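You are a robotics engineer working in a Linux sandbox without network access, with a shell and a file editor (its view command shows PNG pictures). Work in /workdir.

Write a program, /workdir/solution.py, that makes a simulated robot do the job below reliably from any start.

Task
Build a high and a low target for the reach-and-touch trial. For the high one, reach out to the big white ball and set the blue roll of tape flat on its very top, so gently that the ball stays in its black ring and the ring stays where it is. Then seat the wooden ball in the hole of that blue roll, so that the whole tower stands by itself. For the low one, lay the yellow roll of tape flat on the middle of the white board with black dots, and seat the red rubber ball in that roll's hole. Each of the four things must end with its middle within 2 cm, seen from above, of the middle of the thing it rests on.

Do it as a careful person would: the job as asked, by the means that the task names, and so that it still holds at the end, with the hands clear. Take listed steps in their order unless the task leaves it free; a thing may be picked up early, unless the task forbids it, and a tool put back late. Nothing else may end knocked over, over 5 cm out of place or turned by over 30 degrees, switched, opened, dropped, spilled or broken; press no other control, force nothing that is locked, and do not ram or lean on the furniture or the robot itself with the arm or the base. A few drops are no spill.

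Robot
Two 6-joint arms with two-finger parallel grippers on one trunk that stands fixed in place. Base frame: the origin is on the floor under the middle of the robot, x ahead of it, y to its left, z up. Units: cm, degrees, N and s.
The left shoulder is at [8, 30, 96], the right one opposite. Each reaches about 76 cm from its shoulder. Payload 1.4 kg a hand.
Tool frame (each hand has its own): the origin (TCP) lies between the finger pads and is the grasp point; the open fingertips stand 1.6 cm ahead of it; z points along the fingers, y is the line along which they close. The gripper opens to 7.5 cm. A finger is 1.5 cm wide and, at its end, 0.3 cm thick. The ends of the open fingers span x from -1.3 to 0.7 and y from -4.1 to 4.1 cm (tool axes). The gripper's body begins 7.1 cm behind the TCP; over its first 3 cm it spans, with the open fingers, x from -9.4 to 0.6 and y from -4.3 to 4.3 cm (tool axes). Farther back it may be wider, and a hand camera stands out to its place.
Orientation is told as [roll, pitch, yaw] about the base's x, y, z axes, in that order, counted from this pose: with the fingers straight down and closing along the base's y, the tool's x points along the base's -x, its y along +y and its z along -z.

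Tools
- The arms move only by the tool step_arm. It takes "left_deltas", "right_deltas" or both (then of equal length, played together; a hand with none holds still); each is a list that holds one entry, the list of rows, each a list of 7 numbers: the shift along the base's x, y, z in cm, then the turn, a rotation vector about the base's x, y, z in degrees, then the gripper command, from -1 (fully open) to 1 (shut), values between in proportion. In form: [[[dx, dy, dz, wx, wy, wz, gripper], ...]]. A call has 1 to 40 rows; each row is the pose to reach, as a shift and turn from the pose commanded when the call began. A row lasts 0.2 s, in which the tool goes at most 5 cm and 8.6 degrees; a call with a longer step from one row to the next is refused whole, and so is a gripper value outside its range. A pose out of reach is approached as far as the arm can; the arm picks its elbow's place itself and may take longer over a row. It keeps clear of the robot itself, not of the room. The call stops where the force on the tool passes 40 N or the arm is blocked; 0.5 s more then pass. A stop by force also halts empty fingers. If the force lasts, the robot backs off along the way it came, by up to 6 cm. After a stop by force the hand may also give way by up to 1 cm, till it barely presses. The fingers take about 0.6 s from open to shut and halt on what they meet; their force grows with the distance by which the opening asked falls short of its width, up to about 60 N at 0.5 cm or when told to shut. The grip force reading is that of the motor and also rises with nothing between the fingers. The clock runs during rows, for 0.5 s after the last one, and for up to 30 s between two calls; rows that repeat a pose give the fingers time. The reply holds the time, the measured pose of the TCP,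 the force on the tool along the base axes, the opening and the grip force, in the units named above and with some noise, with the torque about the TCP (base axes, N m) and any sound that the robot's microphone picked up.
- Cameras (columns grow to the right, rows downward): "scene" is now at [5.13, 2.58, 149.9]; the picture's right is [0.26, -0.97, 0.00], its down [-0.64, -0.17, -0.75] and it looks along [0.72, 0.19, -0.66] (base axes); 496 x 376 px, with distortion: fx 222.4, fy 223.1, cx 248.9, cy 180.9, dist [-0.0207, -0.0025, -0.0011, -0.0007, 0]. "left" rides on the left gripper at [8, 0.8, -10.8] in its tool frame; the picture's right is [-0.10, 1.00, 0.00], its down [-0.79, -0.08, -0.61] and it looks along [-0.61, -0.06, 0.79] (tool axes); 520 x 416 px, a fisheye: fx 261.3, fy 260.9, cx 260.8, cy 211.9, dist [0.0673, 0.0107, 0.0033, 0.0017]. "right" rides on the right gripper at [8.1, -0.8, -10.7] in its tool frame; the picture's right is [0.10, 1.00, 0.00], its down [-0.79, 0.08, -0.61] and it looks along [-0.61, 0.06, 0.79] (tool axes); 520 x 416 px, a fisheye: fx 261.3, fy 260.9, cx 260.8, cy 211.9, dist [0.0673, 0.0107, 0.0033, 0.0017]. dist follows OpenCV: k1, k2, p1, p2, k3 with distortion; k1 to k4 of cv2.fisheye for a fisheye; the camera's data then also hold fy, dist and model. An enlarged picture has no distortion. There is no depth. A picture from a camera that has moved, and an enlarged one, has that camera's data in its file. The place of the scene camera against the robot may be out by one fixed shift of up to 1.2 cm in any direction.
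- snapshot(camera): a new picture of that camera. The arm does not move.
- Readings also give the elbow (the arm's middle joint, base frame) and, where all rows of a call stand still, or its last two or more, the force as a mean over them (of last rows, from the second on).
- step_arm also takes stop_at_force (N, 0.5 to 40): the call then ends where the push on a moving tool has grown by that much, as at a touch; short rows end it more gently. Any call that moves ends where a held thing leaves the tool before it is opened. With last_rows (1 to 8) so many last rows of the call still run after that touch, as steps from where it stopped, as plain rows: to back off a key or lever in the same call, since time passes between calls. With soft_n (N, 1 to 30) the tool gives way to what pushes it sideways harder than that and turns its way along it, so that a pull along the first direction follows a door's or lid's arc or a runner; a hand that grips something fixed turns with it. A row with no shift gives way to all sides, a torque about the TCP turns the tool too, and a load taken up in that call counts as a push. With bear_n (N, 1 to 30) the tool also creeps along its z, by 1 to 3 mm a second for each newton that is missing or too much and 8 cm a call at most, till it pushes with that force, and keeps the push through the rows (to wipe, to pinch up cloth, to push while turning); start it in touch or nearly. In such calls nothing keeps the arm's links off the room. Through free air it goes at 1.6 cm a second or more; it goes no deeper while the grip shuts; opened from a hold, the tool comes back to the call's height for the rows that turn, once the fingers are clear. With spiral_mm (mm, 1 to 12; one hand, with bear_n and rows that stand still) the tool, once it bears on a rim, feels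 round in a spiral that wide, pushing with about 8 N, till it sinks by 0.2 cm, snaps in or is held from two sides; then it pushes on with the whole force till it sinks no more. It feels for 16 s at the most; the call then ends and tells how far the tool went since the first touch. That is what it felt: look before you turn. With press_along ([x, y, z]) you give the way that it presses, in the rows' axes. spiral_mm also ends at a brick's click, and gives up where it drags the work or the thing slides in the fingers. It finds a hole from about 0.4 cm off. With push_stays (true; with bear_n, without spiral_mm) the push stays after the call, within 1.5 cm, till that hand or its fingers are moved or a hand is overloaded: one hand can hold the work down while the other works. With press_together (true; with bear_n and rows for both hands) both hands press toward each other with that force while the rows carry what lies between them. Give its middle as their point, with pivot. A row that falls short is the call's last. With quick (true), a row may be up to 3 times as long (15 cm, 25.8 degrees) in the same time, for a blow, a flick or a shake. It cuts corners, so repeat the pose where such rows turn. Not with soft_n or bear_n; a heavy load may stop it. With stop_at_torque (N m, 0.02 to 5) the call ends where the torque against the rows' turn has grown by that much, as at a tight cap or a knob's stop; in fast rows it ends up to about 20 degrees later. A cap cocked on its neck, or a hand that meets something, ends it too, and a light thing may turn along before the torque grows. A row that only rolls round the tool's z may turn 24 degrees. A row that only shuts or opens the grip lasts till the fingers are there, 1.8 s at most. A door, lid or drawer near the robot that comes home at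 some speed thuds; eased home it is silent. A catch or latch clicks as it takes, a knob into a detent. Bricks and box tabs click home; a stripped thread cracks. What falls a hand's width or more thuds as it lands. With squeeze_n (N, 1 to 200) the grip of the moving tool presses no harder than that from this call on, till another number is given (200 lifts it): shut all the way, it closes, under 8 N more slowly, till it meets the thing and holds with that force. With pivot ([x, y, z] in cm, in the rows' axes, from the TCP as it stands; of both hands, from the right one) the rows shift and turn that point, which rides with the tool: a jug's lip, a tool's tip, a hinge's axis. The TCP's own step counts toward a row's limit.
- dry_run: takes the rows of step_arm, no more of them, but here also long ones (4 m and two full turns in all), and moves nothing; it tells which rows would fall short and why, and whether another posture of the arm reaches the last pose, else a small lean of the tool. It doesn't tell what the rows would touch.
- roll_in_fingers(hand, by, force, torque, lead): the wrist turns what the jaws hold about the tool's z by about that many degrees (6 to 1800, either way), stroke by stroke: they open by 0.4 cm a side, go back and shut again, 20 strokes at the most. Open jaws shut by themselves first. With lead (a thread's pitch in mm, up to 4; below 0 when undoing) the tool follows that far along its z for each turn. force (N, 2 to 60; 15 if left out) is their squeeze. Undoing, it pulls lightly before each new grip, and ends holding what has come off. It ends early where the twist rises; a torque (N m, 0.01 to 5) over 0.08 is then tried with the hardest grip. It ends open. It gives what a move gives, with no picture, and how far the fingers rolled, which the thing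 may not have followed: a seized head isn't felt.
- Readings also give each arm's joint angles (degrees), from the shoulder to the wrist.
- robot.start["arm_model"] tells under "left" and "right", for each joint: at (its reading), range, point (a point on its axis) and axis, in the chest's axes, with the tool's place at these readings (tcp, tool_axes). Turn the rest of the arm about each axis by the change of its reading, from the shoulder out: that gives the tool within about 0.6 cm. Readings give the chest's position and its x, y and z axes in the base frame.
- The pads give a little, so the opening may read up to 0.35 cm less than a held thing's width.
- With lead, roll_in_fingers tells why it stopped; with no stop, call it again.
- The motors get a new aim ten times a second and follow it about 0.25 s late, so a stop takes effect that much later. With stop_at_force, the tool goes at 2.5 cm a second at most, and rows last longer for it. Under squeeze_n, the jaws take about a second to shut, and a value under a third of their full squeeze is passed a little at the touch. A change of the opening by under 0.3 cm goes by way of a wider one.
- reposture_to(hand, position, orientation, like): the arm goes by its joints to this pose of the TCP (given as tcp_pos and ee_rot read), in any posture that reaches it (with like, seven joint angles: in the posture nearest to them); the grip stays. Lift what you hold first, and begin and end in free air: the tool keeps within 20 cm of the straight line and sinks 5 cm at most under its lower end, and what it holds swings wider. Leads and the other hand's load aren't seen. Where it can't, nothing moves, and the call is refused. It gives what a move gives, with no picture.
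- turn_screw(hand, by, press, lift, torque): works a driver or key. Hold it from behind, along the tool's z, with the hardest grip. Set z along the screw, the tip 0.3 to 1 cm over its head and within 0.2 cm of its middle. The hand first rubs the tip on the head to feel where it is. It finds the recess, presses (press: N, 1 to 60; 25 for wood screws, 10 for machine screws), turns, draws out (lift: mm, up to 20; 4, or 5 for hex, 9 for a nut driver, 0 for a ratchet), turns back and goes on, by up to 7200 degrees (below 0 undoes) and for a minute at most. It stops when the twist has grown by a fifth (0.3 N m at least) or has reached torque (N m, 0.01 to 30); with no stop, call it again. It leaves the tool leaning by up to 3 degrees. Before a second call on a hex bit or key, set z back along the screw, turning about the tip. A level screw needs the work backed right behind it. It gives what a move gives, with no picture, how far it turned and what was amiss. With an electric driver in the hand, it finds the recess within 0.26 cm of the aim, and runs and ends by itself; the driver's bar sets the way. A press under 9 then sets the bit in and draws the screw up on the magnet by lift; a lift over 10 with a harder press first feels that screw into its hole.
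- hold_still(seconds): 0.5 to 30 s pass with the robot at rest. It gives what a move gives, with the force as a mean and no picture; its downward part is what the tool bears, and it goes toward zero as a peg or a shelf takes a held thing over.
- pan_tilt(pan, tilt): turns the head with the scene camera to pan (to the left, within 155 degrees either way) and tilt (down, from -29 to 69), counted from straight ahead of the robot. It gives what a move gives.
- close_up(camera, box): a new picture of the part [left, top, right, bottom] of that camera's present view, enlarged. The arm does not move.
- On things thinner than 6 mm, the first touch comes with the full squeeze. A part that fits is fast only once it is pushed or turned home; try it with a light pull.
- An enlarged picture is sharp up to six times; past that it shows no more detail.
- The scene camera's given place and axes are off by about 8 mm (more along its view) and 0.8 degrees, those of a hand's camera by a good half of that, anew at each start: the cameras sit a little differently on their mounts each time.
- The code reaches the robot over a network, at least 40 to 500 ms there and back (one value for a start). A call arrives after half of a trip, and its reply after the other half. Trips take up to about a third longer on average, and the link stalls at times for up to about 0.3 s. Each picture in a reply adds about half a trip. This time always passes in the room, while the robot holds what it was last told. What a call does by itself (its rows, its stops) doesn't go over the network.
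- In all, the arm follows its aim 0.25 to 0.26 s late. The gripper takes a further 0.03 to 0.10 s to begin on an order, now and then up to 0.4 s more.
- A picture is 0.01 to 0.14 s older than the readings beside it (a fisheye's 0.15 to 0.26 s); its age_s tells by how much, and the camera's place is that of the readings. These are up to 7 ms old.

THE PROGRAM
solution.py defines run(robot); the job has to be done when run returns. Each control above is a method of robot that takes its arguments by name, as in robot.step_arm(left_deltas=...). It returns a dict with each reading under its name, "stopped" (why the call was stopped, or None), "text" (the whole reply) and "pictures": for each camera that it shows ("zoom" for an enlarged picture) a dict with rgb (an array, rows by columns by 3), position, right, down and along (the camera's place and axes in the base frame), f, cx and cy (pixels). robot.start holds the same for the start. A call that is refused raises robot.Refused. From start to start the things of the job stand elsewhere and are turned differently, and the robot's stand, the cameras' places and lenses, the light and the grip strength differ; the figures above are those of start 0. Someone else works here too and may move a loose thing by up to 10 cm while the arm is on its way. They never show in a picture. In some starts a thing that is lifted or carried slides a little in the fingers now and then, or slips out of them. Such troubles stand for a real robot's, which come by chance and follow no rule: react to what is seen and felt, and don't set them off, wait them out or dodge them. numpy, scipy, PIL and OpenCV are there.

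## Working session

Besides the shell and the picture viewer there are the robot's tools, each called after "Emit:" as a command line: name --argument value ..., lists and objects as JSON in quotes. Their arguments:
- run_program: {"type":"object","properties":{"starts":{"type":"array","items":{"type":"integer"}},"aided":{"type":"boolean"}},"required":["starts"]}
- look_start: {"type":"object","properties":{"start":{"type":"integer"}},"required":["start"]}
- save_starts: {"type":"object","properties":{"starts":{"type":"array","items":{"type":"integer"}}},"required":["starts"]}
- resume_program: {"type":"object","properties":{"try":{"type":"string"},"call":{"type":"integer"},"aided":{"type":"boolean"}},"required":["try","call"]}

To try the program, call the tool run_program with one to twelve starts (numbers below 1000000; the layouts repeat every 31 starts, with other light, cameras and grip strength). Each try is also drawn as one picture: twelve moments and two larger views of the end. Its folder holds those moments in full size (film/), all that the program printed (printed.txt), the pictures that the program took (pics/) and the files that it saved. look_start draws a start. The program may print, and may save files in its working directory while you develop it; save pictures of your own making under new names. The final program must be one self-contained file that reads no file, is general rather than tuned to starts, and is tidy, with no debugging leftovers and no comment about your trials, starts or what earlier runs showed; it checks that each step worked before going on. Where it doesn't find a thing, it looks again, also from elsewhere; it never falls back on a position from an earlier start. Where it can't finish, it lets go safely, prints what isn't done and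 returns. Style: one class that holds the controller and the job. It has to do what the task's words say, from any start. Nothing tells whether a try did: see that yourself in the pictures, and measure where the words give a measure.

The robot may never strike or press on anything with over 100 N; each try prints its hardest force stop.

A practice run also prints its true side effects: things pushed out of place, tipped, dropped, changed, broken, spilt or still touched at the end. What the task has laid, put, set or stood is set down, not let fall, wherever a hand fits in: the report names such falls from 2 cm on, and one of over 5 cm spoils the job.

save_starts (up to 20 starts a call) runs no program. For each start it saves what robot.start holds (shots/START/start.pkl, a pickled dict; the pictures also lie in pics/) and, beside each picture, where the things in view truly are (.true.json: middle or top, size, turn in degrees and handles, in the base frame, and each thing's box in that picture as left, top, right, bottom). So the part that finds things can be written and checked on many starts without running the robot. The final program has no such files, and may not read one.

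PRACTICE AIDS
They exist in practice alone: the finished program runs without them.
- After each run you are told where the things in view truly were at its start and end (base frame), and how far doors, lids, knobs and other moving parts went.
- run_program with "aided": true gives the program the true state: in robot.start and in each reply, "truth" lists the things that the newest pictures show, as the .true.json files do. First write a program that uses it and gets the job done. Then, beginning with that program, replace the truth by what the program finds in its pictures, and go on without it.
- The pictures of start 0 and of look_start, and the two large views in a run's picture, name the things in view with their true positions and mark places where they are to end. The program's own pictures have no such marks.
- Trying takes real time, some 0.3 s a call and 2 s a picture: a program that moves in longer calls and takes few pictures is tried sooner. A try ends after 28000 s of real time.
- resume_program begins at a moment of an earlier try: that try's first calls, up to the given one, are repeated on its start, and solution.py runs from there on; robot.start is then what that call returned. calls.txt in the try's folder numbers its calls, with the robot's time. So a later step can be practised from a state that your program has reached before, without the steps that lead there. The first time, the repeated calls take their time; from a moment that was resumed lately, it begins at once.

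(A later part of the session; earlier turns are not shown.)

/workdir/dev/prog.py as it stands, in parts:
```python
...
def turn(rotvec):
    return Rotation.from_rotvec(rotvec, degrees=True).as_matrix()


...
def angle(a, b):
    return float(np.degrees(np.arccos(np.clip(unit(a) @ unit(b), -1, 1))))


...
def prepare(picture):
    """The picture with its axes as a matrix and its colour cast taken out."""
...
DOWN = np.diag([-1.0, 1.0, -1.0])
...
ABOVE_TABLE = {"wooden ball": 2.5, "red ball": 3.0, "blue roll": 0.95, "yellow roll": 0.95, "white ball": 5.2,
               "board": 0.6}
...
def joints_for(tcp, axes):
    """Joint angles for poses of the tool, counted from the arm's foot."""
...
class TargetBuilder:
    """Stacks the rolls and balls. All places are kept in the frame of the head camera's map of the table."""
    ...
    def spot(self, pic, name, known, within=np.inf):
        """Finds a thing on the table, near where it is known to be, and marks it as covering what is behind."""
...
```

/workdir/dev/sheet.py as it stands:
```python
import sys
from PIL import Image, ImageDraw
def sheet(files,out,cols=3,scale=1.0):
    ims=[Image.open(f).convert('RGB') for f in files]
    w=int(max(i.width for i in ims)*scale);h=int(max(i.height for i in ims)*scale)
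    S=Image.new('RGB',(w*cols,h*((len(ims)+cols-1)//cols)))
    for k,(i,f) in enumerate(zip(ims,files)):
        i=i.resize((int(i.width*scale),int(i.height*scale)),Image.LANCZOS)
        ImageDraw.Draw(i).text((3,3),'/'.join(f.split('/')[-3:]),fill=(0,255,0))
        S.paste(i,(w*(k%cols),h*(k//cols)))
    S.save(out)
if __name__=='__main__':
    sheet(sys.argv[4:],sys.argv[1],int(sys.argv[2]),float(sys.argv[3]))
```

```bash
cd /workdir && head -110 runs/007_start0/log.txt | cut -c1-230
```

```text
[1 6s]    REPLY None {"left joints allow a turn about the tool's z of": [40.0, -200.0]}
[2 11s]    REPLY None {"right joints allow a turn about the tool's z of": [200.0, -40.0]}
[34 22s]   look left tcp [ 34.51  44.79 103.3 ] skew [ 0.27 -0.27 -2.28] shift [-0.48  0.79  0.42] mh 0.95 w 7.5 STRAY {'red ball', 'blue roll', 'white ball'} 
[34 22s]         wo[-0.02  0.1  -0.02]1.00 ye[ 0.12 -0.13 -0.05]0.92
[35 22s]   look right tcp [ 34.83 -45.03 103.75] skew [ 0.36 -0.16  0.47] shift [-0.21 -0.89  0.88] mh 1.00 w 7.5 STRAY {'blue roll'} 
[35 22s]         wo[-0.13 -0.34  0.06]1.00 re[ 0.3   0.59 -0.17]0.99 bl[-1.55  4.56  1.04]0.93 ye[ 0.45  1.56 -0.35]0.86
[35 22s] SURVEY level 85.59 missing set()
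[35 22s]     wooden ball [45.68 -6.52 88.09] ax [0. 0.] hit 1.00  ('err', array([-0.03,  0.  , -0.  ])) 
[35 22s]     board [55.21  3.48 86.19] ax [ 0. -0.] hit 1.00 [-1.  0.  0.] ('err', array([0., 0., 0.])) 
[35 22s]     yellow roll [54.09 16.51 86.54] ax [-0.01  0.  ] hit 0.97  ('err', array([0.18, 0.12, 0.05])) 
[35 22s]     red ball [42.32 21.01 88.62] ax [0.01 0.03] hit 1.00  ('err', array([-0.39,  0.52,  0.03])) 
[35 22s]     blue roll [ 55.71 -17.15  86.49] ax [-0.05 -0.03] hit 1.00  ('err', array([ 0.6 , -0.03,  0.  ])) 
[35 22s]     white ball [138.37  45.58  72.68] ax [0.01 0.03] hit 1.00  ('err', array([ 66.65,  67.1 , -18.11])) 
[36 22s]   look left tcp [ 34.33  44.72 103.39] skew [ 0.02 -0.15 -2.51] shift [-0.66  0.72  0.51] mh 0.95 w 7.5  
[36 22s]         wo[-0.08  0.57  0.08]1.00 re[-0.07  0.    0.04]1.00 bl[ 1.61 -4.18 -1.01]0.73 ye[ 0.05 -0.03 -0.03]0.90
[37 22s]   look right tcp [ 34.79 -45.07 103.84] skew [ 0.4  -0.06  0.5 ] shift [-0.25 -0.93  0.97] mh 1.00 w 7.5  
[37 22s]         wo[-0.1  -0.29  0.06]1.00 re[ 0.31  0.69 -0.19]0.97 bl[-0.05 -0.06  0.03]0.94 ye[ 0.37  1.35 -0.3 ]0.85
[37 22s] TROUBLE no hand can move the blue roll
[78 37s]   look left tcp [ 34.35  44.77 103.42] skew [ 0.05 -0.16 -2.5 ] shift [-0.66  0.73  0.51] mh 0.95 w 7.5 STRAY {'red ball', 'blue roll'} 
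[78 37s]         wo[ 0.03  0.22 -0.02]1.00 ye[ 0.06 -0.05 -0.05]0.88
[79 37s]   look right tcp [ 34.8  -45.08 103.88] skew [ 0.39 -0.02  0.53] shift [-0.26 -0.92  1.  ] mh 1.00 w 7.5 STRAY {'blue roll', 'white ball'} 
[79 37s]         wo[-0.13 -0.37  0.06]0.99 re[ 0.17 -0.06 -0.06]0.99 bl[-1.65  3.98  1.05]0.92 ye[ 0.44  1.42 -0.38]0.85
[79 37s] SURVEY level 85.59 missing set()
[79 37s]     wooden ball [45.69 -6.52 88.09] ax [0. 0.] hit 1.00  ('err', array([-0.03,  0.02,  0.  ])) 
[79 37s]     board [55.22  3.46 86.19] ax [0. 0.] hit 1.00 [-1.  0.  0.] ('err', array([0., 0., 0.])) 
[79 37s]     yellow roll [54.09 16.51 86.54] ax [-0.01 -0.  ] hit 0.98  ('err', array([0.17, 0.15, 0.05])) 
[79 37s]     red ball [42.32 20.91 88.61] ax [-0.  0.] hit 1.00  ('err', array([-0.4 ,  0.45,  0.02])) 
[79 37s]     blue roll [ 55.66 -17.28  86.51] ax [-0.04 -0.03] hit 1.00  ('err', array([ 0.54, -0.14,  0.02])) 
[79 37s]     white ball [ 71.3  -22.7   91.62] ax [0. 0.] hit 1.00  ('err', array([-0.42, -1.16,  0.83])) 
[79 37s] ROUTE blue roll right yaw 30 tilt 60 spot None cpu 0.1
[79 37s] HOME None -> blue roll yaw 30 tilt 60 [ 55.23 -17.53  87.18] q [ 10.48  28.65 103.89 -24.72  17.2   10.61] room 3.0
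[80 44s]    REPLY None {"right joints allow a turn about the tool's z of": [130.0, -100.0]}
[81 44s]   look right tcp [ 52.49 -18.62  92.24] skew [-0.04 -0.17  0.61] shift [0.7  0.08 0.62] mh 1.00 w 7.5 STRAY {'white ball'} 
[81 44s]         wo[ 0.07 -0.35  0.03]0.77 re[ 0.02 -0.05 -0.  ]0.33 bl[-0.22  0.02  0.05]0.99 wh[ 6.42  1.44 -0.03]0.43
[82 47s]    REPLY None {"right joints allow a turn about the tool's z of": [130.0, -110.0]}
[83 48s]    REPLY None {"right joints allow a turn about the tool's z of": [130.0, -110.0]}
[83 48s]   reach [ 55.01 -17.5   90.03] err [0.05 0.   0.08] [-0.03 -0.34 -0.17] calls 2
[84 48s]   look right tcp [ 55.01 -17.27  90.1 ] skew [-0.21  0.13  0.43] shift [0.65 0.31 0.61] mh 1.00 w 7.5  
[84 48s]         wo[ 0.04 -0.44 -0.  ]0.43 bl[-0.05 -0.08  0.01]1.00 ye[ 2.22  8.03 -0.36]0.41
[85 51s]    REPLY None {"right joints allow a turn about the tool's z of": [130.0, -110.0]}
[85 51s]   reach [ 54.96 -17.58  87.24] err [ 0.06 -0.04  0.01] [ 0.1  -0.02 -0.23] calls 1
[86 51s]   look right tcp [ 54.93 -17.65  87.27] skew [-0.06  0.01  0.38] shift [0.56 0.28 0.63] mh 1.00 w 7.5  
[86 51s]         bl[ 0.07  0.08 -0.04]0.94 wo[-0.04 -0.37 -0.01]0.43
[86 51s] HOMED True [ 0.1   0.15 -0.07]
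[87 53s]    TRUE blue roll [ 54.4 -17.7  86. ] moved [ 0.  -0.1  0.1]
[87 53s]    REPLY None {"right joints allow a turn about the tool's z of": [130.0, -110.0]}
[87 53s] GRIP 6.08 17.8 [ 54.92 -17.65  87.26]
[88 57s]    TRUE blue roll [ 50.8 -19.7  91. ] moved [-3.6 -2.   5. ]
[88 57s]    REPLY None {"right joints allow a turn about the tool's z of": [130.0, -100.0]}
[89 57s]   look right tcp [ 51.06 -19.83  92.36] skew [ 0.81 -0.55  0.8 ] shift [0.25 0.16 0.71] mh 1.00 w 6.08  load [ 0.33 -0.    0.8 ] tilt 60.0 side 0.1 hit 0.93
[89 57s]         wo[-0.09 -0.41  0.07]0.82 re[ 0.18 -1.53  0.06]0.30 wh[ 2.36  0.84 -0.09]0.42
[89 57s] HOME blue roll -> white ball yaw 7 tilt 60 [ 70.79 -22.76  97.95] q [ 5.78 46.64 45.5  14.69  2.29  1.68] room 3.9
[90 62s]    TRUE blue roll [ 66.6 -23.1 102.4] moved [15.8 -3.4 11.4]
[90 62s]    REPLY None {"right joints allow a turn about the tool's z of": [120.0, -110.0]}
[91 62s]   look right tcp [ 66.54 -23.5  104.29] skew [ 1.14 -0.32  0.51] shift [ 0.05 -0.13  1.12] mh 1.00 w 6.08  load [0.36 0.01 0.75] tilt 59.9 side 0.2 hit 0.94
[91 62s]         wh[ 0.1   0.09 -0.13]0.62
[92 65s]    TRUE blue roll [ 70.9 -22.5  98.2] moved [ 4.3  0.6 -4.2]
[92 65s]    REPLY None {"right joints allow a turn about the tool's z of": [120.0, -110.0]}
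[92 65s]   reach [ 70.96 -22.63 100.33] err [-0.12 -0.03 -0.16] [ 0.16  0.1  -0.33] calls 1
[93 65s]   look right tcp [ 70.86 -22.95 100.17] skew [ 1.03 -0.33  0.39] shift [ 0.08 -0.42  1.12] mh 1.00 w 6.08  load [0.36 0.01 0.74] tilt 59.8 side 0.1 hit 0.94
[93 65s]         wh[-0.01  0.11 -0.  ]0.64
[94 67s]    TRUE blue roll [ 71.  -22.3  96.6] moved [ 0.1  0.2 -1.6]
[94 67s]    REPLY None {"right joints allow a turn about the tool's z of": [120.0, -110.0]}
[95 68s]    TRUE blue roll [ 71.  -22.1  96.1] moved [ 0.   0.2 -0.5]
[95 68s]    REPLY None {"right joints allow a turn about the tool's z of": [120.0, -110.0]}
[96 70s]    TRUE blue roll [ 71.  -22.   96.9] moved [0.  0.1 0.8]
[96 70s]    REPLY None {"right joints allow a turn about the tool's z of": [120.0, -110.0]}
[97 71s]    TRUE blue roll [ 71.  -22.1  96.7] moved [ 0.  -0.1 -0.2]
[97 71s]    REPLY None {"right joints allow a turn about the tool's z of": [120.0, -110.0]}
[97 71s]   reach [ 70.94 -22.56  98.62] err [-0.01 -0.08  0.06] [-0.16 -0.15 -0.38] calls 4
[98 71s]   look right tcp [ 70.93 -22.65  98.68] skew [ 1.03 -0.33  0.39] shift [ 0.08 -0.42  1.12] mh 1.00 w 6.08  load [0.36 0.   0.74] tilt 59.7 side 0.1 hit 0.91
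[98 71s]         
[99 72s]    TRUE blue roll [ 71.  -22.   95.9] moved [ 0.   0.1 -0.8]
[99 72s]    REPLY None {"right joints allow a turn about the tool's z of": [120.0, -110.0]}
[99 72s]   reach [ 70.93 -22.56  97.82] err [ 0.06 -0.05 -0.01] [ 0.13 -0.41  0.05] calls 1
[100 72s]   look right tcp [ 70.99 -22.61  97.81] skew [ 1.03 -0.33  0.39] shift [ 0.08 -0.42  1.12] mh 1.00 w 6.08  load [0.36 0.   0.7 ] tilt 59.2 side 0.0 hit 0.88
[100 72s]         
[100 72s] HOMED True [-0.02  0.05 -0.01]
[101 74s]    REPLY None {"right joints allow a turn about the tool's z of": [120.0, -110.0]}
[101 74s] GRIP 7.47 0.1 [ 71.03 -22.57  97.85]
[102 78s]    REPLY None {"right joints allow a turn about the tool's z of": [120.0, -110.0]}
[103 80s]    REPLY None {"right joints allow a turn about the tool's z of": [120.0, -110.0]}
[104 85s]    REPLY None {"right joints allow a turn about the tool's z of": [200.0, -40.0]}
[145 97s]   look left tcp [ 34.42  44.87 103.47] skew [ 0.1  -0.15 -2.52] shift [-0.64  0.76  0.51] mh 0.95 w 7.5 STRAY {'red ball'} 
[145 97s]         wo[ 0.28 -0.8  -0.28]1.00 ye[-0.07  0.13  0.05]0.91
[146 97s]   look right tcp [ 35.08 -44.59 104.07] skew [ 0.53 -0.09  0.24] shift [-0.06 -0.61  1.14] mh 1.00 w 7.47 STRAY {'blue roll', 'white ball'} 
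[146 97s]         wo[ 0.03 -0.05  0.04]1.00 re[ 0.29  0.43 -0.21]0.96 ye[ 0.43  1.5  -0.34]0.85
[146 97s] SURVEY level 85.59 missing set()
[146 97s]     wooden ball [45.72 -6.5  88.09] ax [0. 0.] hit 1.00  ('err', array([-0.03,  0.01, -0.  ])) 
[146 97s]     board [55.25  3.49 86.19] ax [0. 0.] hit 1.00 [-1.  0.  0.] ('err', array([0., 0., 0.])) 
[146 97s]     yellow roll [54.09 16.5  86.54] ax [-0.01  0.  ] hit 0.99  ('err', array([0.14, 0.11, 0.05])) 
[146 97s]     red ball [42.29 20.93 88.64] ax [0. 0.] hit 1.00  ('err', array([-0.46,  0.44,  0.05])) 
[146 97s]     blue roll [ 73.17 -21.19  97.08] ax [-0.04 -0.03] hit 1.00  ('err', array([1.42, 0.32, 0.59])) 
[146 97s]     white ball [132.37  10.06  76.47] ax [ 0.01 -0.  ] hit 1.00  ('err', array([ 60.62,  31.57, -14.32])) 
[146 97s] TROUBLE no hand can move the blue roll
[187 112s]   look left tcp [ 34.42  44.9  103.48] skew [ 0.12 -0.14 -2.53] shift [-0.64  0.79  0.52] mh 0.95 w 7.5 STRAY {'red ball'} 
[187 112s]         wo[ 0.31 -0.96 -0.31]1.00 ye[-0.02  0.05  0.  ]0.90
[188 112s]   look right tcp [ 35.05 -44.73 104.14] skew [ 0.55 -0.03  0.3 ] shift [-0.11 -0.7   1.15] mh 1.00 w 7.47 STRAY {'blue roll', 'white ball'} 
[188 112s]         wo[-0.05 -0.19  0.09]1.00 re[ 0.3   0.78 -0.2 ]0.98 ye[ 0.37  1.43 -0.29]0.83
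[188 112s] SURVEY level 85.59 missing set()
[188 112s]     wooden ball [45.72 -6.51 88.09] ax [0. 0.] hit 1.00  ('err', array([-0.02,  0.01,  0.  ])) 
[188 112s]     board [55.23  3.49 86.19] ax [0. 0.] hit 1.00 [-1.  0.  0.] ('err', array([0., 0., 0.])) 
[188 112s]     yellow roll [54.09 16.5  86.54] ax [-0.01  0.  ] hit 0.98  ('err', array([0.16, 0.11, 0.05])) 
[188 112s]     red ball [42.32 20.88 88.62] ax [0. 0.] hit 1.00  ('err', array([-0.41,  0.4 ,  0.03])) 
[188 112s]     blue roll [ 73.81 -20.82  96.98] ax [-0.06 -0.04] hit 1.00  ('err', array([2.08, 0.69, 0.49])) 
[188 112s]     white ball [ 71.21 -22.59  91.91] ax [0. 0.] hit 1.00  ('err', array([-0.52, -1.07,  1.11])) 
[188 112s] ROUTE blue roll right yaw 15 tilt 65 spot None cpu 0.1
[188 112s] HOME None -> blue roll yaw 15 tilt 65 [ 73.33 -20.95  97.56] q [ 6.45 53.09 39.94  8.53  8.29  3.95] room 1.1
[189 120s]    REPLY None {"right joints allow a turn about the tool's z of": [120.0, -110.0]}
[190 120s]   look right tcp [ 69.64 -21.89 103.54] skew [0.57 0.01 0.28] shift [-0.08 -0.5   1.43] mh 1.00 w 7.47 STRAY {'blue roll'} 
```

```bash
cd /workdir && cat runs/007_start0/pics/010_zoom.json; python3 dev/sheet.py pics/a.png 4 0.9 runs/007_start0/pics/{034,035,081,084,086,089,091,093,098,100}_*.png runs/007_start0/pics/{110,112}_*.png; cd dev; cat > jq.py <<'E'
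from prog import *
import pickle,sys
np.set_printoptions(precision=2,suppress=True,linewidth=200)
C=pickle.load(open(sys.argv[1]+'/calls.pkl','rb'))
h=sys.argv[2];foot=np.array([6,30 if h=='left' else -30,96])
def pose(r): return r[h+'_tcp_pos']-foot,Rotation.from_euler('xyz',r[h+'_ee_rot'],degrees=True).as_matrix()@DOWN
aim=(np.array([33.8,0,-7.55]),DOWN);q0=joints_for(*aim);a0=q0
for i,(n,k,r) in enumerate(C,1):
    if h+'_deltas' in k:
        row=np.array(k[h+'_deltas'][0][-1]);aim=(aim[0]+row[:3],turn(row[3:6])@aim[1])
        q=joints_for(*pose(r));a=joints_for(*aim)
        if int(sys.argv[3])<=i<=int(sys.argv[4]): print(i,len(k[h+'_deltas'][0]),'dcmd',a-a0,'dq',q-q0,'lag',a-q)
        q0,a0=q,a
E
python3 jq.py ../runs/007_start0 right 80 103
```

```text
80 21 dcmd [ 49.61  14.19  25.02 -83.61 -24.52 -58.38] dq [ 49.03  13.68  25.03 -82.02 -23.   -57.67] lag [ 0.71  0.71 -0.39 -1.26 -1.09 -0.76]
82 10 dcmd [ 1.49  7.56 -3.69 -5.03 -2.31 -1.38] dq [ 1.88  7.47 -3.44 -5.25 -2.68 -1.55] lag [ 0.32  0.8  -0.63 -1.04 -0.72 -0.58]
83 3 dcmd [-0.67  0.09 -0.23  0.81  0.76  0.47] dq [-0.29  0.02 -0.06 -0.26  0.1   0.1 ] lag [-0.05  0.88 -0.8   0.03 -0.06 -0.21]
85 8 dcmd [-0.5   3.99  3.19 -6.84  0.51  0.02] dq [-0.55  4.08  2.22 -6.32  0.4  -0.18] lag [-0.01  0.79  0.17 -0.49  0.04 -0.01]
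87 4 dcmd [0. 0. 0. 0. 0. 0.] dq [ 0.01 -0.01 -0.06  0.17 -0.03  0.03] lag [-0.02  0.79  0.23 -0.66  0.07 -0.04]
88 16 dcmd [ -2.31 -15.82   4.72  11.     1.96   1.35] dq [ -2.41 -14.19   5.37   9.33   1.9    1.12] lag [ 0.08 -0.83 -0.42  1.01  0.14  0.2 ]
90 18 dcmd [ -1.13  25.13 -61.86  35.66 -17.47 -10.73] dq [ -1.09  23.7  -61.65  36.65 -16.55  -9.92] lag [ 0.05  0.6  -0.63  0.01 -0.78 -0.61]
92 14 dcmd [  0.76  12.73 -12.32  -0.88  -0.61  -0.95] dq [  0.5   12.27 -11.14  -1.45  -0.84  -1.28] lag [ 0.31  1.06 -1.8   0.59 -0.55 -0.28]
94 6 dcmd [ 0.39  0.21  4.11 -4.12 -0.25 -0.01] dq [ 0.23  0.61  2.54 -2.85 -0.13 -0.01] lag [ 0.47  0.66 -0.24 -0.68 -0.67 -0.29]
95 3 dcmd [ 0.16 -1.56  0.6  -0.62 -0.12 -0.  ] dq [ 0.18 -0.16  1.1  -1.05 -0.08  0.01] lag [ 0.44 -0.74 -0.75 -0.26 -0.7  -0.29]
96 3 dcmd [-0.07 -0.18 -1.44  1.14 -0.04 -0.01] dq [ 0.07 -0.1  -1.61  1.61 -0.07  0.01] lag [ 0.31 -0.82 -0.58 -0.72 -0.67 -0.31]
97 3 dcmd [-0.25 -0.12  2.03 -1.52  0.12 -0.02] dq [-0.06 -0.27  1.36 -1.4  -0.42 -0.08] lag [ 0.12 -0.66  0.09 -0.84 -0.13 -0.26]
99 4 dcmd [-0.09  1.42  1.48 -1.57  0.78  0.17] dq [-0.12  0.07  2.07 -2.44  0.61  0.05] lag [ 0.15  0.68 -0.5   0.03  0.03 -0.15]
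101 4 dcmd [0. 0. 0. 0. 0. 0.] dq [ 0.04 -0.03  0.11 -0.28 -0.05  0.02] lag [ 0.11  0.71 -0.61  0.31  0.08 -0.17]
102 16 dcmd [ -0.14 -12.96   7.47   4.28   0.06   0.13] dq [ -0.1  -11.74   7.38   4.66   0.2    0.01] lag [ 0.07 -0.5  -0.51 -0.07 -0.05 -0.05]
103 5 dcmd [-0.    1.58 -6.08  5.5   0.   -0.  ] dq [ 0.03  0.13 -5.44  4.91 -0.02 -0.03] lag [ 0.04  0.95 -1.15  0.52 -0.03 -0.02]cat: runs/007_start0/pics/010_zoom.json: No such file or directory
Traceback (most recent call last):
  File "/workdir/dev/sheet.py", line 13, in <module>
    sheet(sys.argv[4:],sys.argv[1],int(sys.argv[2]),float(sys.argv[3]))
    ~~~~~^^^^^^^^^^^^^^^^^^^^^^^^^^^^^^^^^^^^^^^^^^^^^^^^^^^^^^^^^^^^^^
  File "/workdir/dev/sheet.py", line 4, in sheet
    ims=[Image.open(f).convert('RGB') for f in files]
         ~~~~~~~~~~^^^
FileNotFoundError: [Errno 2] No such file or directory: 'runs/007_start0/pics/086_*.png'
```

View /workdir/pics/a.png

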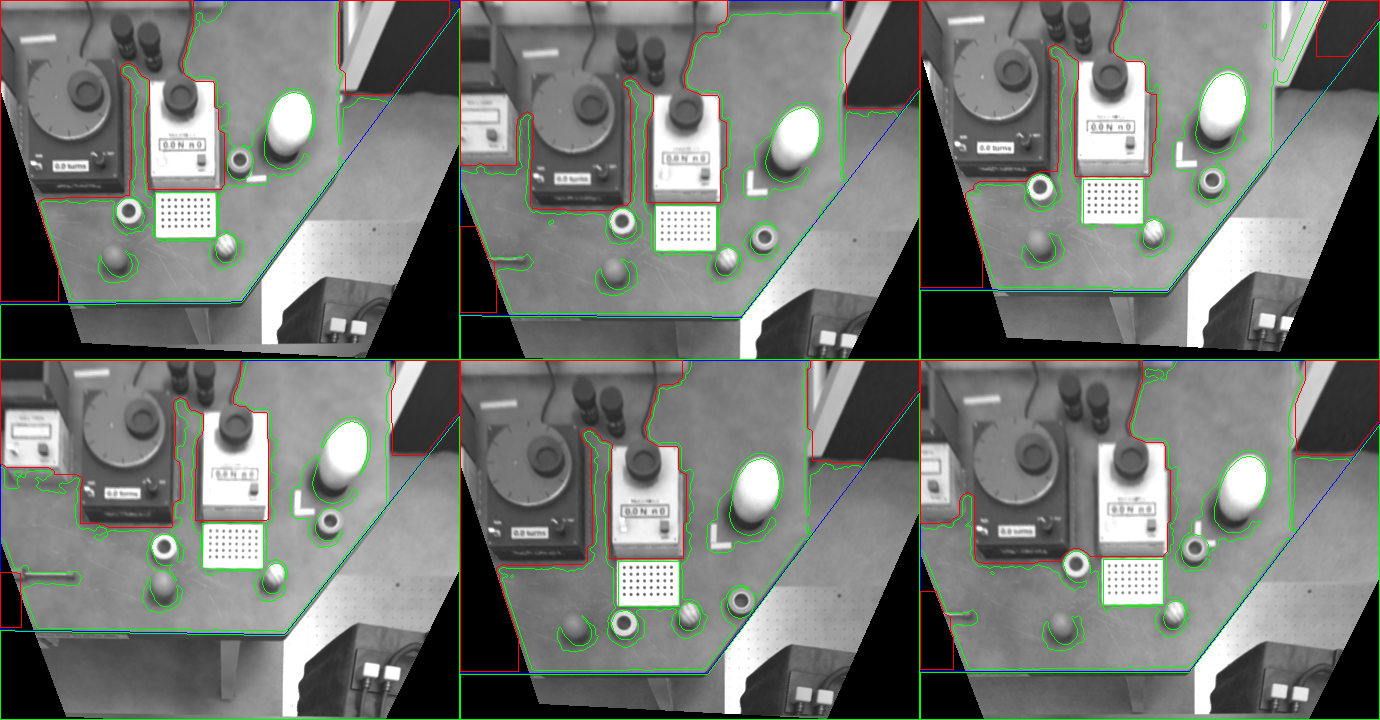

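```bash
cd /workdir && ls runs/007_start0/pics | grep png | tr '\n' ' ' | cut -c1-1500; ls runs/007_start0/pics | wc -l; cat $(ls runs/007_start0/pics/*zoom.json | sed -n 3p); python3 - <<'E'
import pickle
C=pickle.load(open('runs/007_start0/calls.pkl','rb'))
for i in (90,92,94,95,96,97,99,101):
    r=C[i-1][2];print(i,r['right_joint angles'],r['right_tcp_pos'],r['right_ee_rot'],r['right_wrist_force'])
print(C[94][2]['text'][:900])
E
```

```text
000_left.png 000_right.png 000_scene.png 006_scene.png 007_zoom.png 008_zoom.png 010_scene.png 011_zoom.png 012_zoom.png 013_zoom.png 014_zoom.png 015_zoom.png 016_zoom.png 017_zoom.png 019_scene.png 020_zoom.png 021_zoom.png 022_zoom.png 023_zoom.png 025_scene.png 026_zoom.png 027_zoom.png 028_zoom.png 029_zoom.png 031_scene.png 032_zoom.png 033_zoom.png 034_zoom.png 035_zoom.png 036_left.png 037_right.png 038_left.png 039_right.png 041_scene.png 042_zoom.png 043_zoom.png 044_zoom.png 045_zoom.png 046_zoom.png 047_zoom.png 048_zoom.png 049_zoom.png 050_zoom.png 051_zoom.png 052_zoom.png 054_scene.png 055_zoom.png 056_zoom.png 057_zoom.png 058_zoom.png 059_zoom.png 060_zoom.png 061_zoom.png 063_scene.png 064_zoom.png 065_zoom.png 066_zoom.png 067_zoom.png 068_zoom.png 069_zoom.png 070_zoom.png 072_scene.png 073_zoom.png 074_zoom.png 075_zoom.png 076_zoom.png 077_zoom.png 078_zoom.png 079_zoom.png 080_left.png 081_right.png 084_right.png 087_right.png 090_right.png 094_right.png 096_right.png 099_right.png 105_right.png 107_right.png 115_scene.png 116_zoom.png 117_zoom.png 118_zoom.png 119_zoom.png 120_zoom.png 121_zoom.png 122_zoom.png 123_zoom.png 124_zoom.png 125_zoom.png 126_zoom.png 128_scene.png 129_zoom.png 130_zoom.png 131_zoom.png 132_zoom.png 133_zoom.png 134_zoom.png 135_zoom.png 137_scene.png 138_zoom.png 139_zoom.png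 140_zoom.png 141_zoom.png 142_zoom.png 143_zoom.png 144_zoom.png 146_scene.png 147_zoom.png 148_zoom.png 149_zoom.png 150_zoom.png 151_zoom.png 152_z
1300
{"position": [4.29, -0.46, 148.18], "right": [-0.0508, -0.9987, 0.0], "down": [-0.7866, 0.04, -0.6161], "along": [0.6153, -0.0313, -0.7877], "f": 351.3, "cx": 247.3, "cy": 187.6, "age_s": 0.069}90 [5.6, 35.4, 0.0, 64.5, 20.8, 87.0, -2.2] [66.49, -23.37, 103.17] [-0.7, -59.3, 9.9] [-7.1, -0.5, -1.6]
92 [6.1, 47.7, 0.0, 53.2, 19.5, 87.9, -0.9] [70.78, -22.53, 99.05] [0.6, -59.6, 7.9] [-8.6, -0.6, -2.3]
94 [6.3, 48.3, 0.0, 55.8, 16.7, 88.0, -0.9] [70.88, -22.29, 97.36] [0.5, -59.3, 8.1] [1.8, 0.5, 1.5]
95 [6.5, 48.1, 0.0, 56.9, 15.6, 88.1, -0.9] [70.83, -22.11, 97.03] [0.4, -59.4, 8.3] [7.4, -0.5, -0.3]
96 [6.6, 48.0, 0.0, 55.4, 17.1, 88.1, -0.9] [70.83, -22.05, 97.85] [0.3, -59.5, 8.4] [-0.9, -1.2, -2.7]
97 [6.5, 47.8, 0.0, 56.7, 15.7, 88.5, -0.9] [70.85, -22.23, 97.56] [0.0, -59.8, 8.2] [6.1, -0.1, -0.2]
99 [6.4, 47.8, 0.0, 58.6, 13.5, 87.9, -0.9] [70.91, -22.19, 96.69] [0.5, -60.1, 8.2] [-0.3, 0.3, 2.1]
101 [6.4, 47.8, 0.0, 58.7, 13.2, 88.0, -0.9] [70.95, -22.15, 96.73] [0.4, -60.3, 8.3] [2.1, 0.6, 1.7]
t: 68.5
left_tcp_pos: [35.04, 44.09, 102.95]
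left_ee_rot: [-0.2, -44.5, -34.7]
left_wrist_force: [-0.4, -2.1, -0.1]
left_mean force: [-0.44, -1.57, -0.95]
left_torque: [0.05, 0.02, -0.03]
left_grip_width: 7.5
left_finger_force: 0.0
left_joint angles: [-40.7, 0.6, 0.0, 97.1, 68.6, 47.2, -70.1]
left_elbow: [7.67, 31.5, 122.41]
right_tcp_pos: [70.83, -22.11, 97.03]
right_ee_rot: [0.4, -59.4, 8.3]
right_wrist_force: [7.4, -0.5, -0.3]
right_mean force: [8.79, 0.43, -0.2]
right_torque: [0.05, 0.0, 0.01]
right_grip_width: 6.08
right_finger_force: 17.7
right_joint angles: [6.5, 48.1, 0.0, 56.9, 15.6, 88.1, -0.9]
right_elbow: [27.51, -27.5, 113.59]
right joints allow a turn about the tool's z of: [120.0, -110.0]
chest position: [-0.0, -0.0, 96.0]
chest axes: [[1.0, 0.0, 0.0], [0.0, 1.0, 0.0], [0.0, 0.0, 1.0]]
head pan, tilt: [0.0, 64.1]
```

```bash
cd /workdir && sed -n '1,8p;80,112p' runs/007_start0/calls.txt | tr '\n' ';'; python3 dev/sheet.py pics/a.png 4 0.9 runs/007_start0/pics/{011,016,017,120,036,037,084,087,090,096,099,107}_*.png
```

```text
1 5.5 s step_arm;2 10.8 s step_arm;3 12.1 s pan_tilt;4 12.2 s snapshot;5 12.3 s close_up;6 12.5 s close_up;7 13.8 s pan_tilt;8 13.9 s snapshot;80 44.3 s step_arm;81 44.4 s snapshot;82 47.1 s step_arm;83 48.3 s step_arm;84 48.4 s snapshot;85 50.8 s step_arm;86 50.9 s snapshot;87 53.4 s step_arm;88 57.2 s step_arm;89 57.3 s snapshot;90 61.6 s step_arm;91 61.7 s snapshot;92 65.3 s step_arm;93 65.3 s snapshot;94 67.3 s step_arm;95 68.5 s step_arm;96 69.7 s step_arm;97 70.9 s step_arm;98 71.0 s snapshot;99 72.5 s step_arm;100 72.6 s snapshot;101 74.2 s step_arm;102 77.9 s step_arm;103 79.5 s step_arm;104 84.9 s step_arm;105 86.2 s pan_tilt;106 86.2 s snapshot;107 86.4 s close_up;108 86.5 s close_up;109 86.8 s close_up;110 87.0 s close_up;111 87.2 s close_up;112 87.5 s close_up;
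```

View /workdir/pics/a.png

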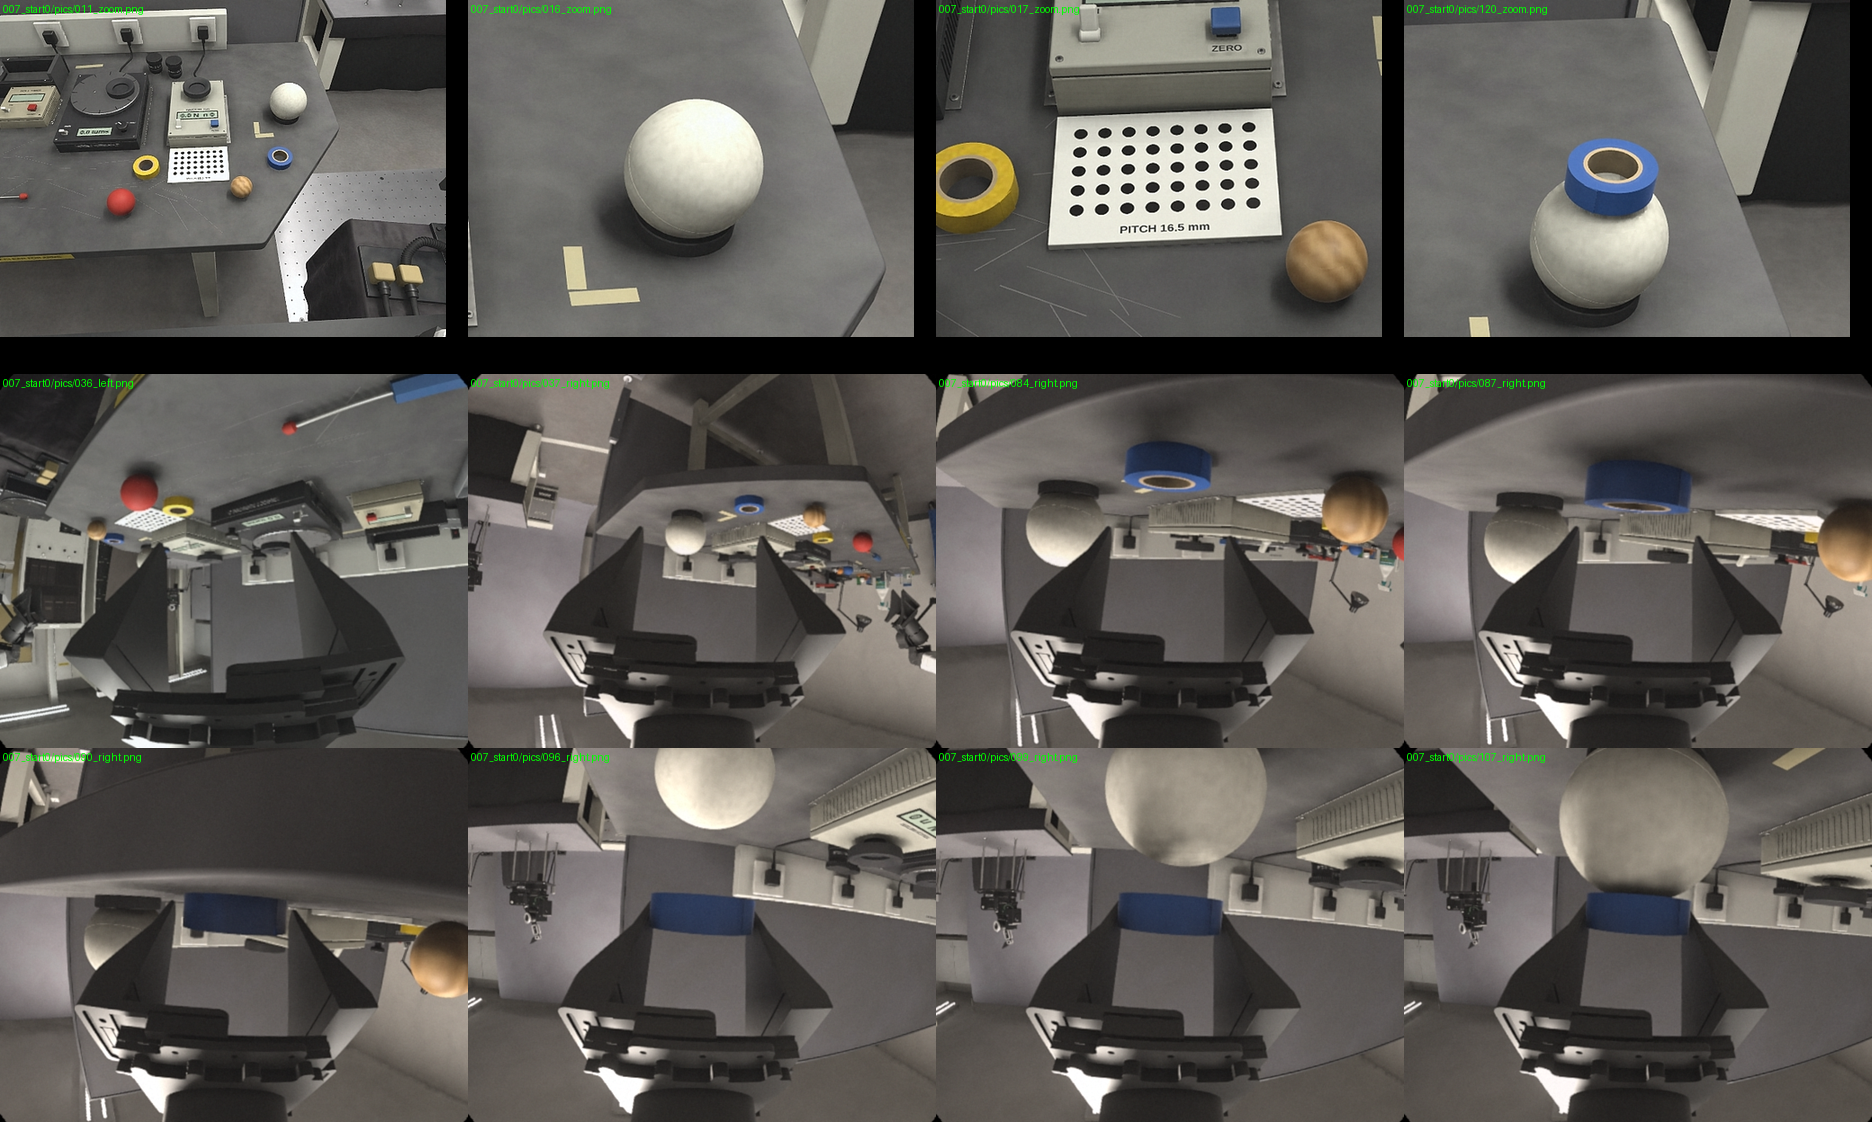

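```bash
cd /workdir/dev && cat > ld.py <<'E'
from prog import *
import pickle,glob,json,os
from PIL import Image
np.set_printoptions(precision=2,suppress=True,linewidth=220)
class Run:
    def __init__(s,d):
        s.d=d=('/workdir/runs/'+d);s.C=pickle.load(open(d+'/calls.pkl','rb'))
        fs=sorted((f for f in glob.glob(d+'/pics/*.png') if not os.path.basename(f).startswith('000')),key=lambda f:int(os.path.basename(f).split('_')[0]))
        s.file=dict(zip([i for i,c in enumerate(s.C,1) if c[0] in('snapshot','close_up')],fs))
    def raw(s,i):
        f=s.file[i];return dict(json.load(open(f[:-4]+'.json')),rgb=np.array(Image.open(f).convert('RGB')))
    def pic(s,i): return prepare(s.raw(i))
if __name__=='__main__':
    import sys,sheet
    r=Run(sys.argv[1]);sheet.sheet([r.file[int(i)] for i in sys.argv[4:]],'/workdir/pics/a.png',int(sys.argv[2]),float(sys.argv[3]))
E
python3 - <<'E'
from ld import *
r=Run('007_start0')
b=TargetBuilder.__new__(TargetBuilder);b.level=85.6
for i in (9,10,11,12,13,14,15):
    p=r.pic(i);print(r.file[i][-12:],p['cx'],p['cy'],p['f'])
    for n in ABOVE_TABLE:
        f=b.spot(p,n,None)
        if f: print('  ',n,f['centre'],f.get('hit'),round(angle(f['centre']-p['position'],p['axes'][:,2]),1))
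E
```

```text
011_zoom.png 247.3 187.6 351.3
   wooden ball [46.44 -6.98 87.23] 1.0 4.6
   red ball [43.   20.27 88.2 ] 1.0 18.7
   blue roll [ 56.41 -17.97  85.16] 0.9814814814814815 10.4
   yellow roll [54.58 16.2  85.75] 1.0 13.6
   white ball [ 71.53 -21.88  91.17] 0.9444444444444444 16.6
   board [55.09  3.09 86.34] None 4.6
012_zoom.png 169.3 112.1 1325.0
   wooden ball [45.62 -6.94 88.12] 1.0 4.8
   blue roll [ 55.01 -17.61  86.62] 0.9629629629629629 10.4
013_zoom.png 673.3 49.8 1318.4
   red ball [42.57 20.   88.65] 1.0 18.7
   yellow roll [53.95 15.94 86.33] 0.8611111111111112 13.5
014_zoom.png 5.2 234.9 1339.8
   wooden ball [45.7  -6.95 88.06] 1.0 4.8
   blue roll [ 55.06 -17.61  86.58] 0.9629629629629629 10.4
015_zoom.png 566.6 195.4 1323.1
   red ball [42.56 20.01 88.64] 0.7111111111111111 18.7
   yellow roll [53.92 15.94 86.38] 0.9814814814814815 13.5
016_zoom.png -24.3 468.9 1319.4
   white ball [ 71.48 -21.97  91.05] 0.9444444444444444 16.6
017_zoom.png 355.0 213.5 1326.9
   wooden ball [45.71 -6.93 88.03] 1.0 4.7
   yellow roll [54.   15.97 86.29] 0.7222222222222222 13.5
   board [55.17  3.04 86.11] None 4.5
```

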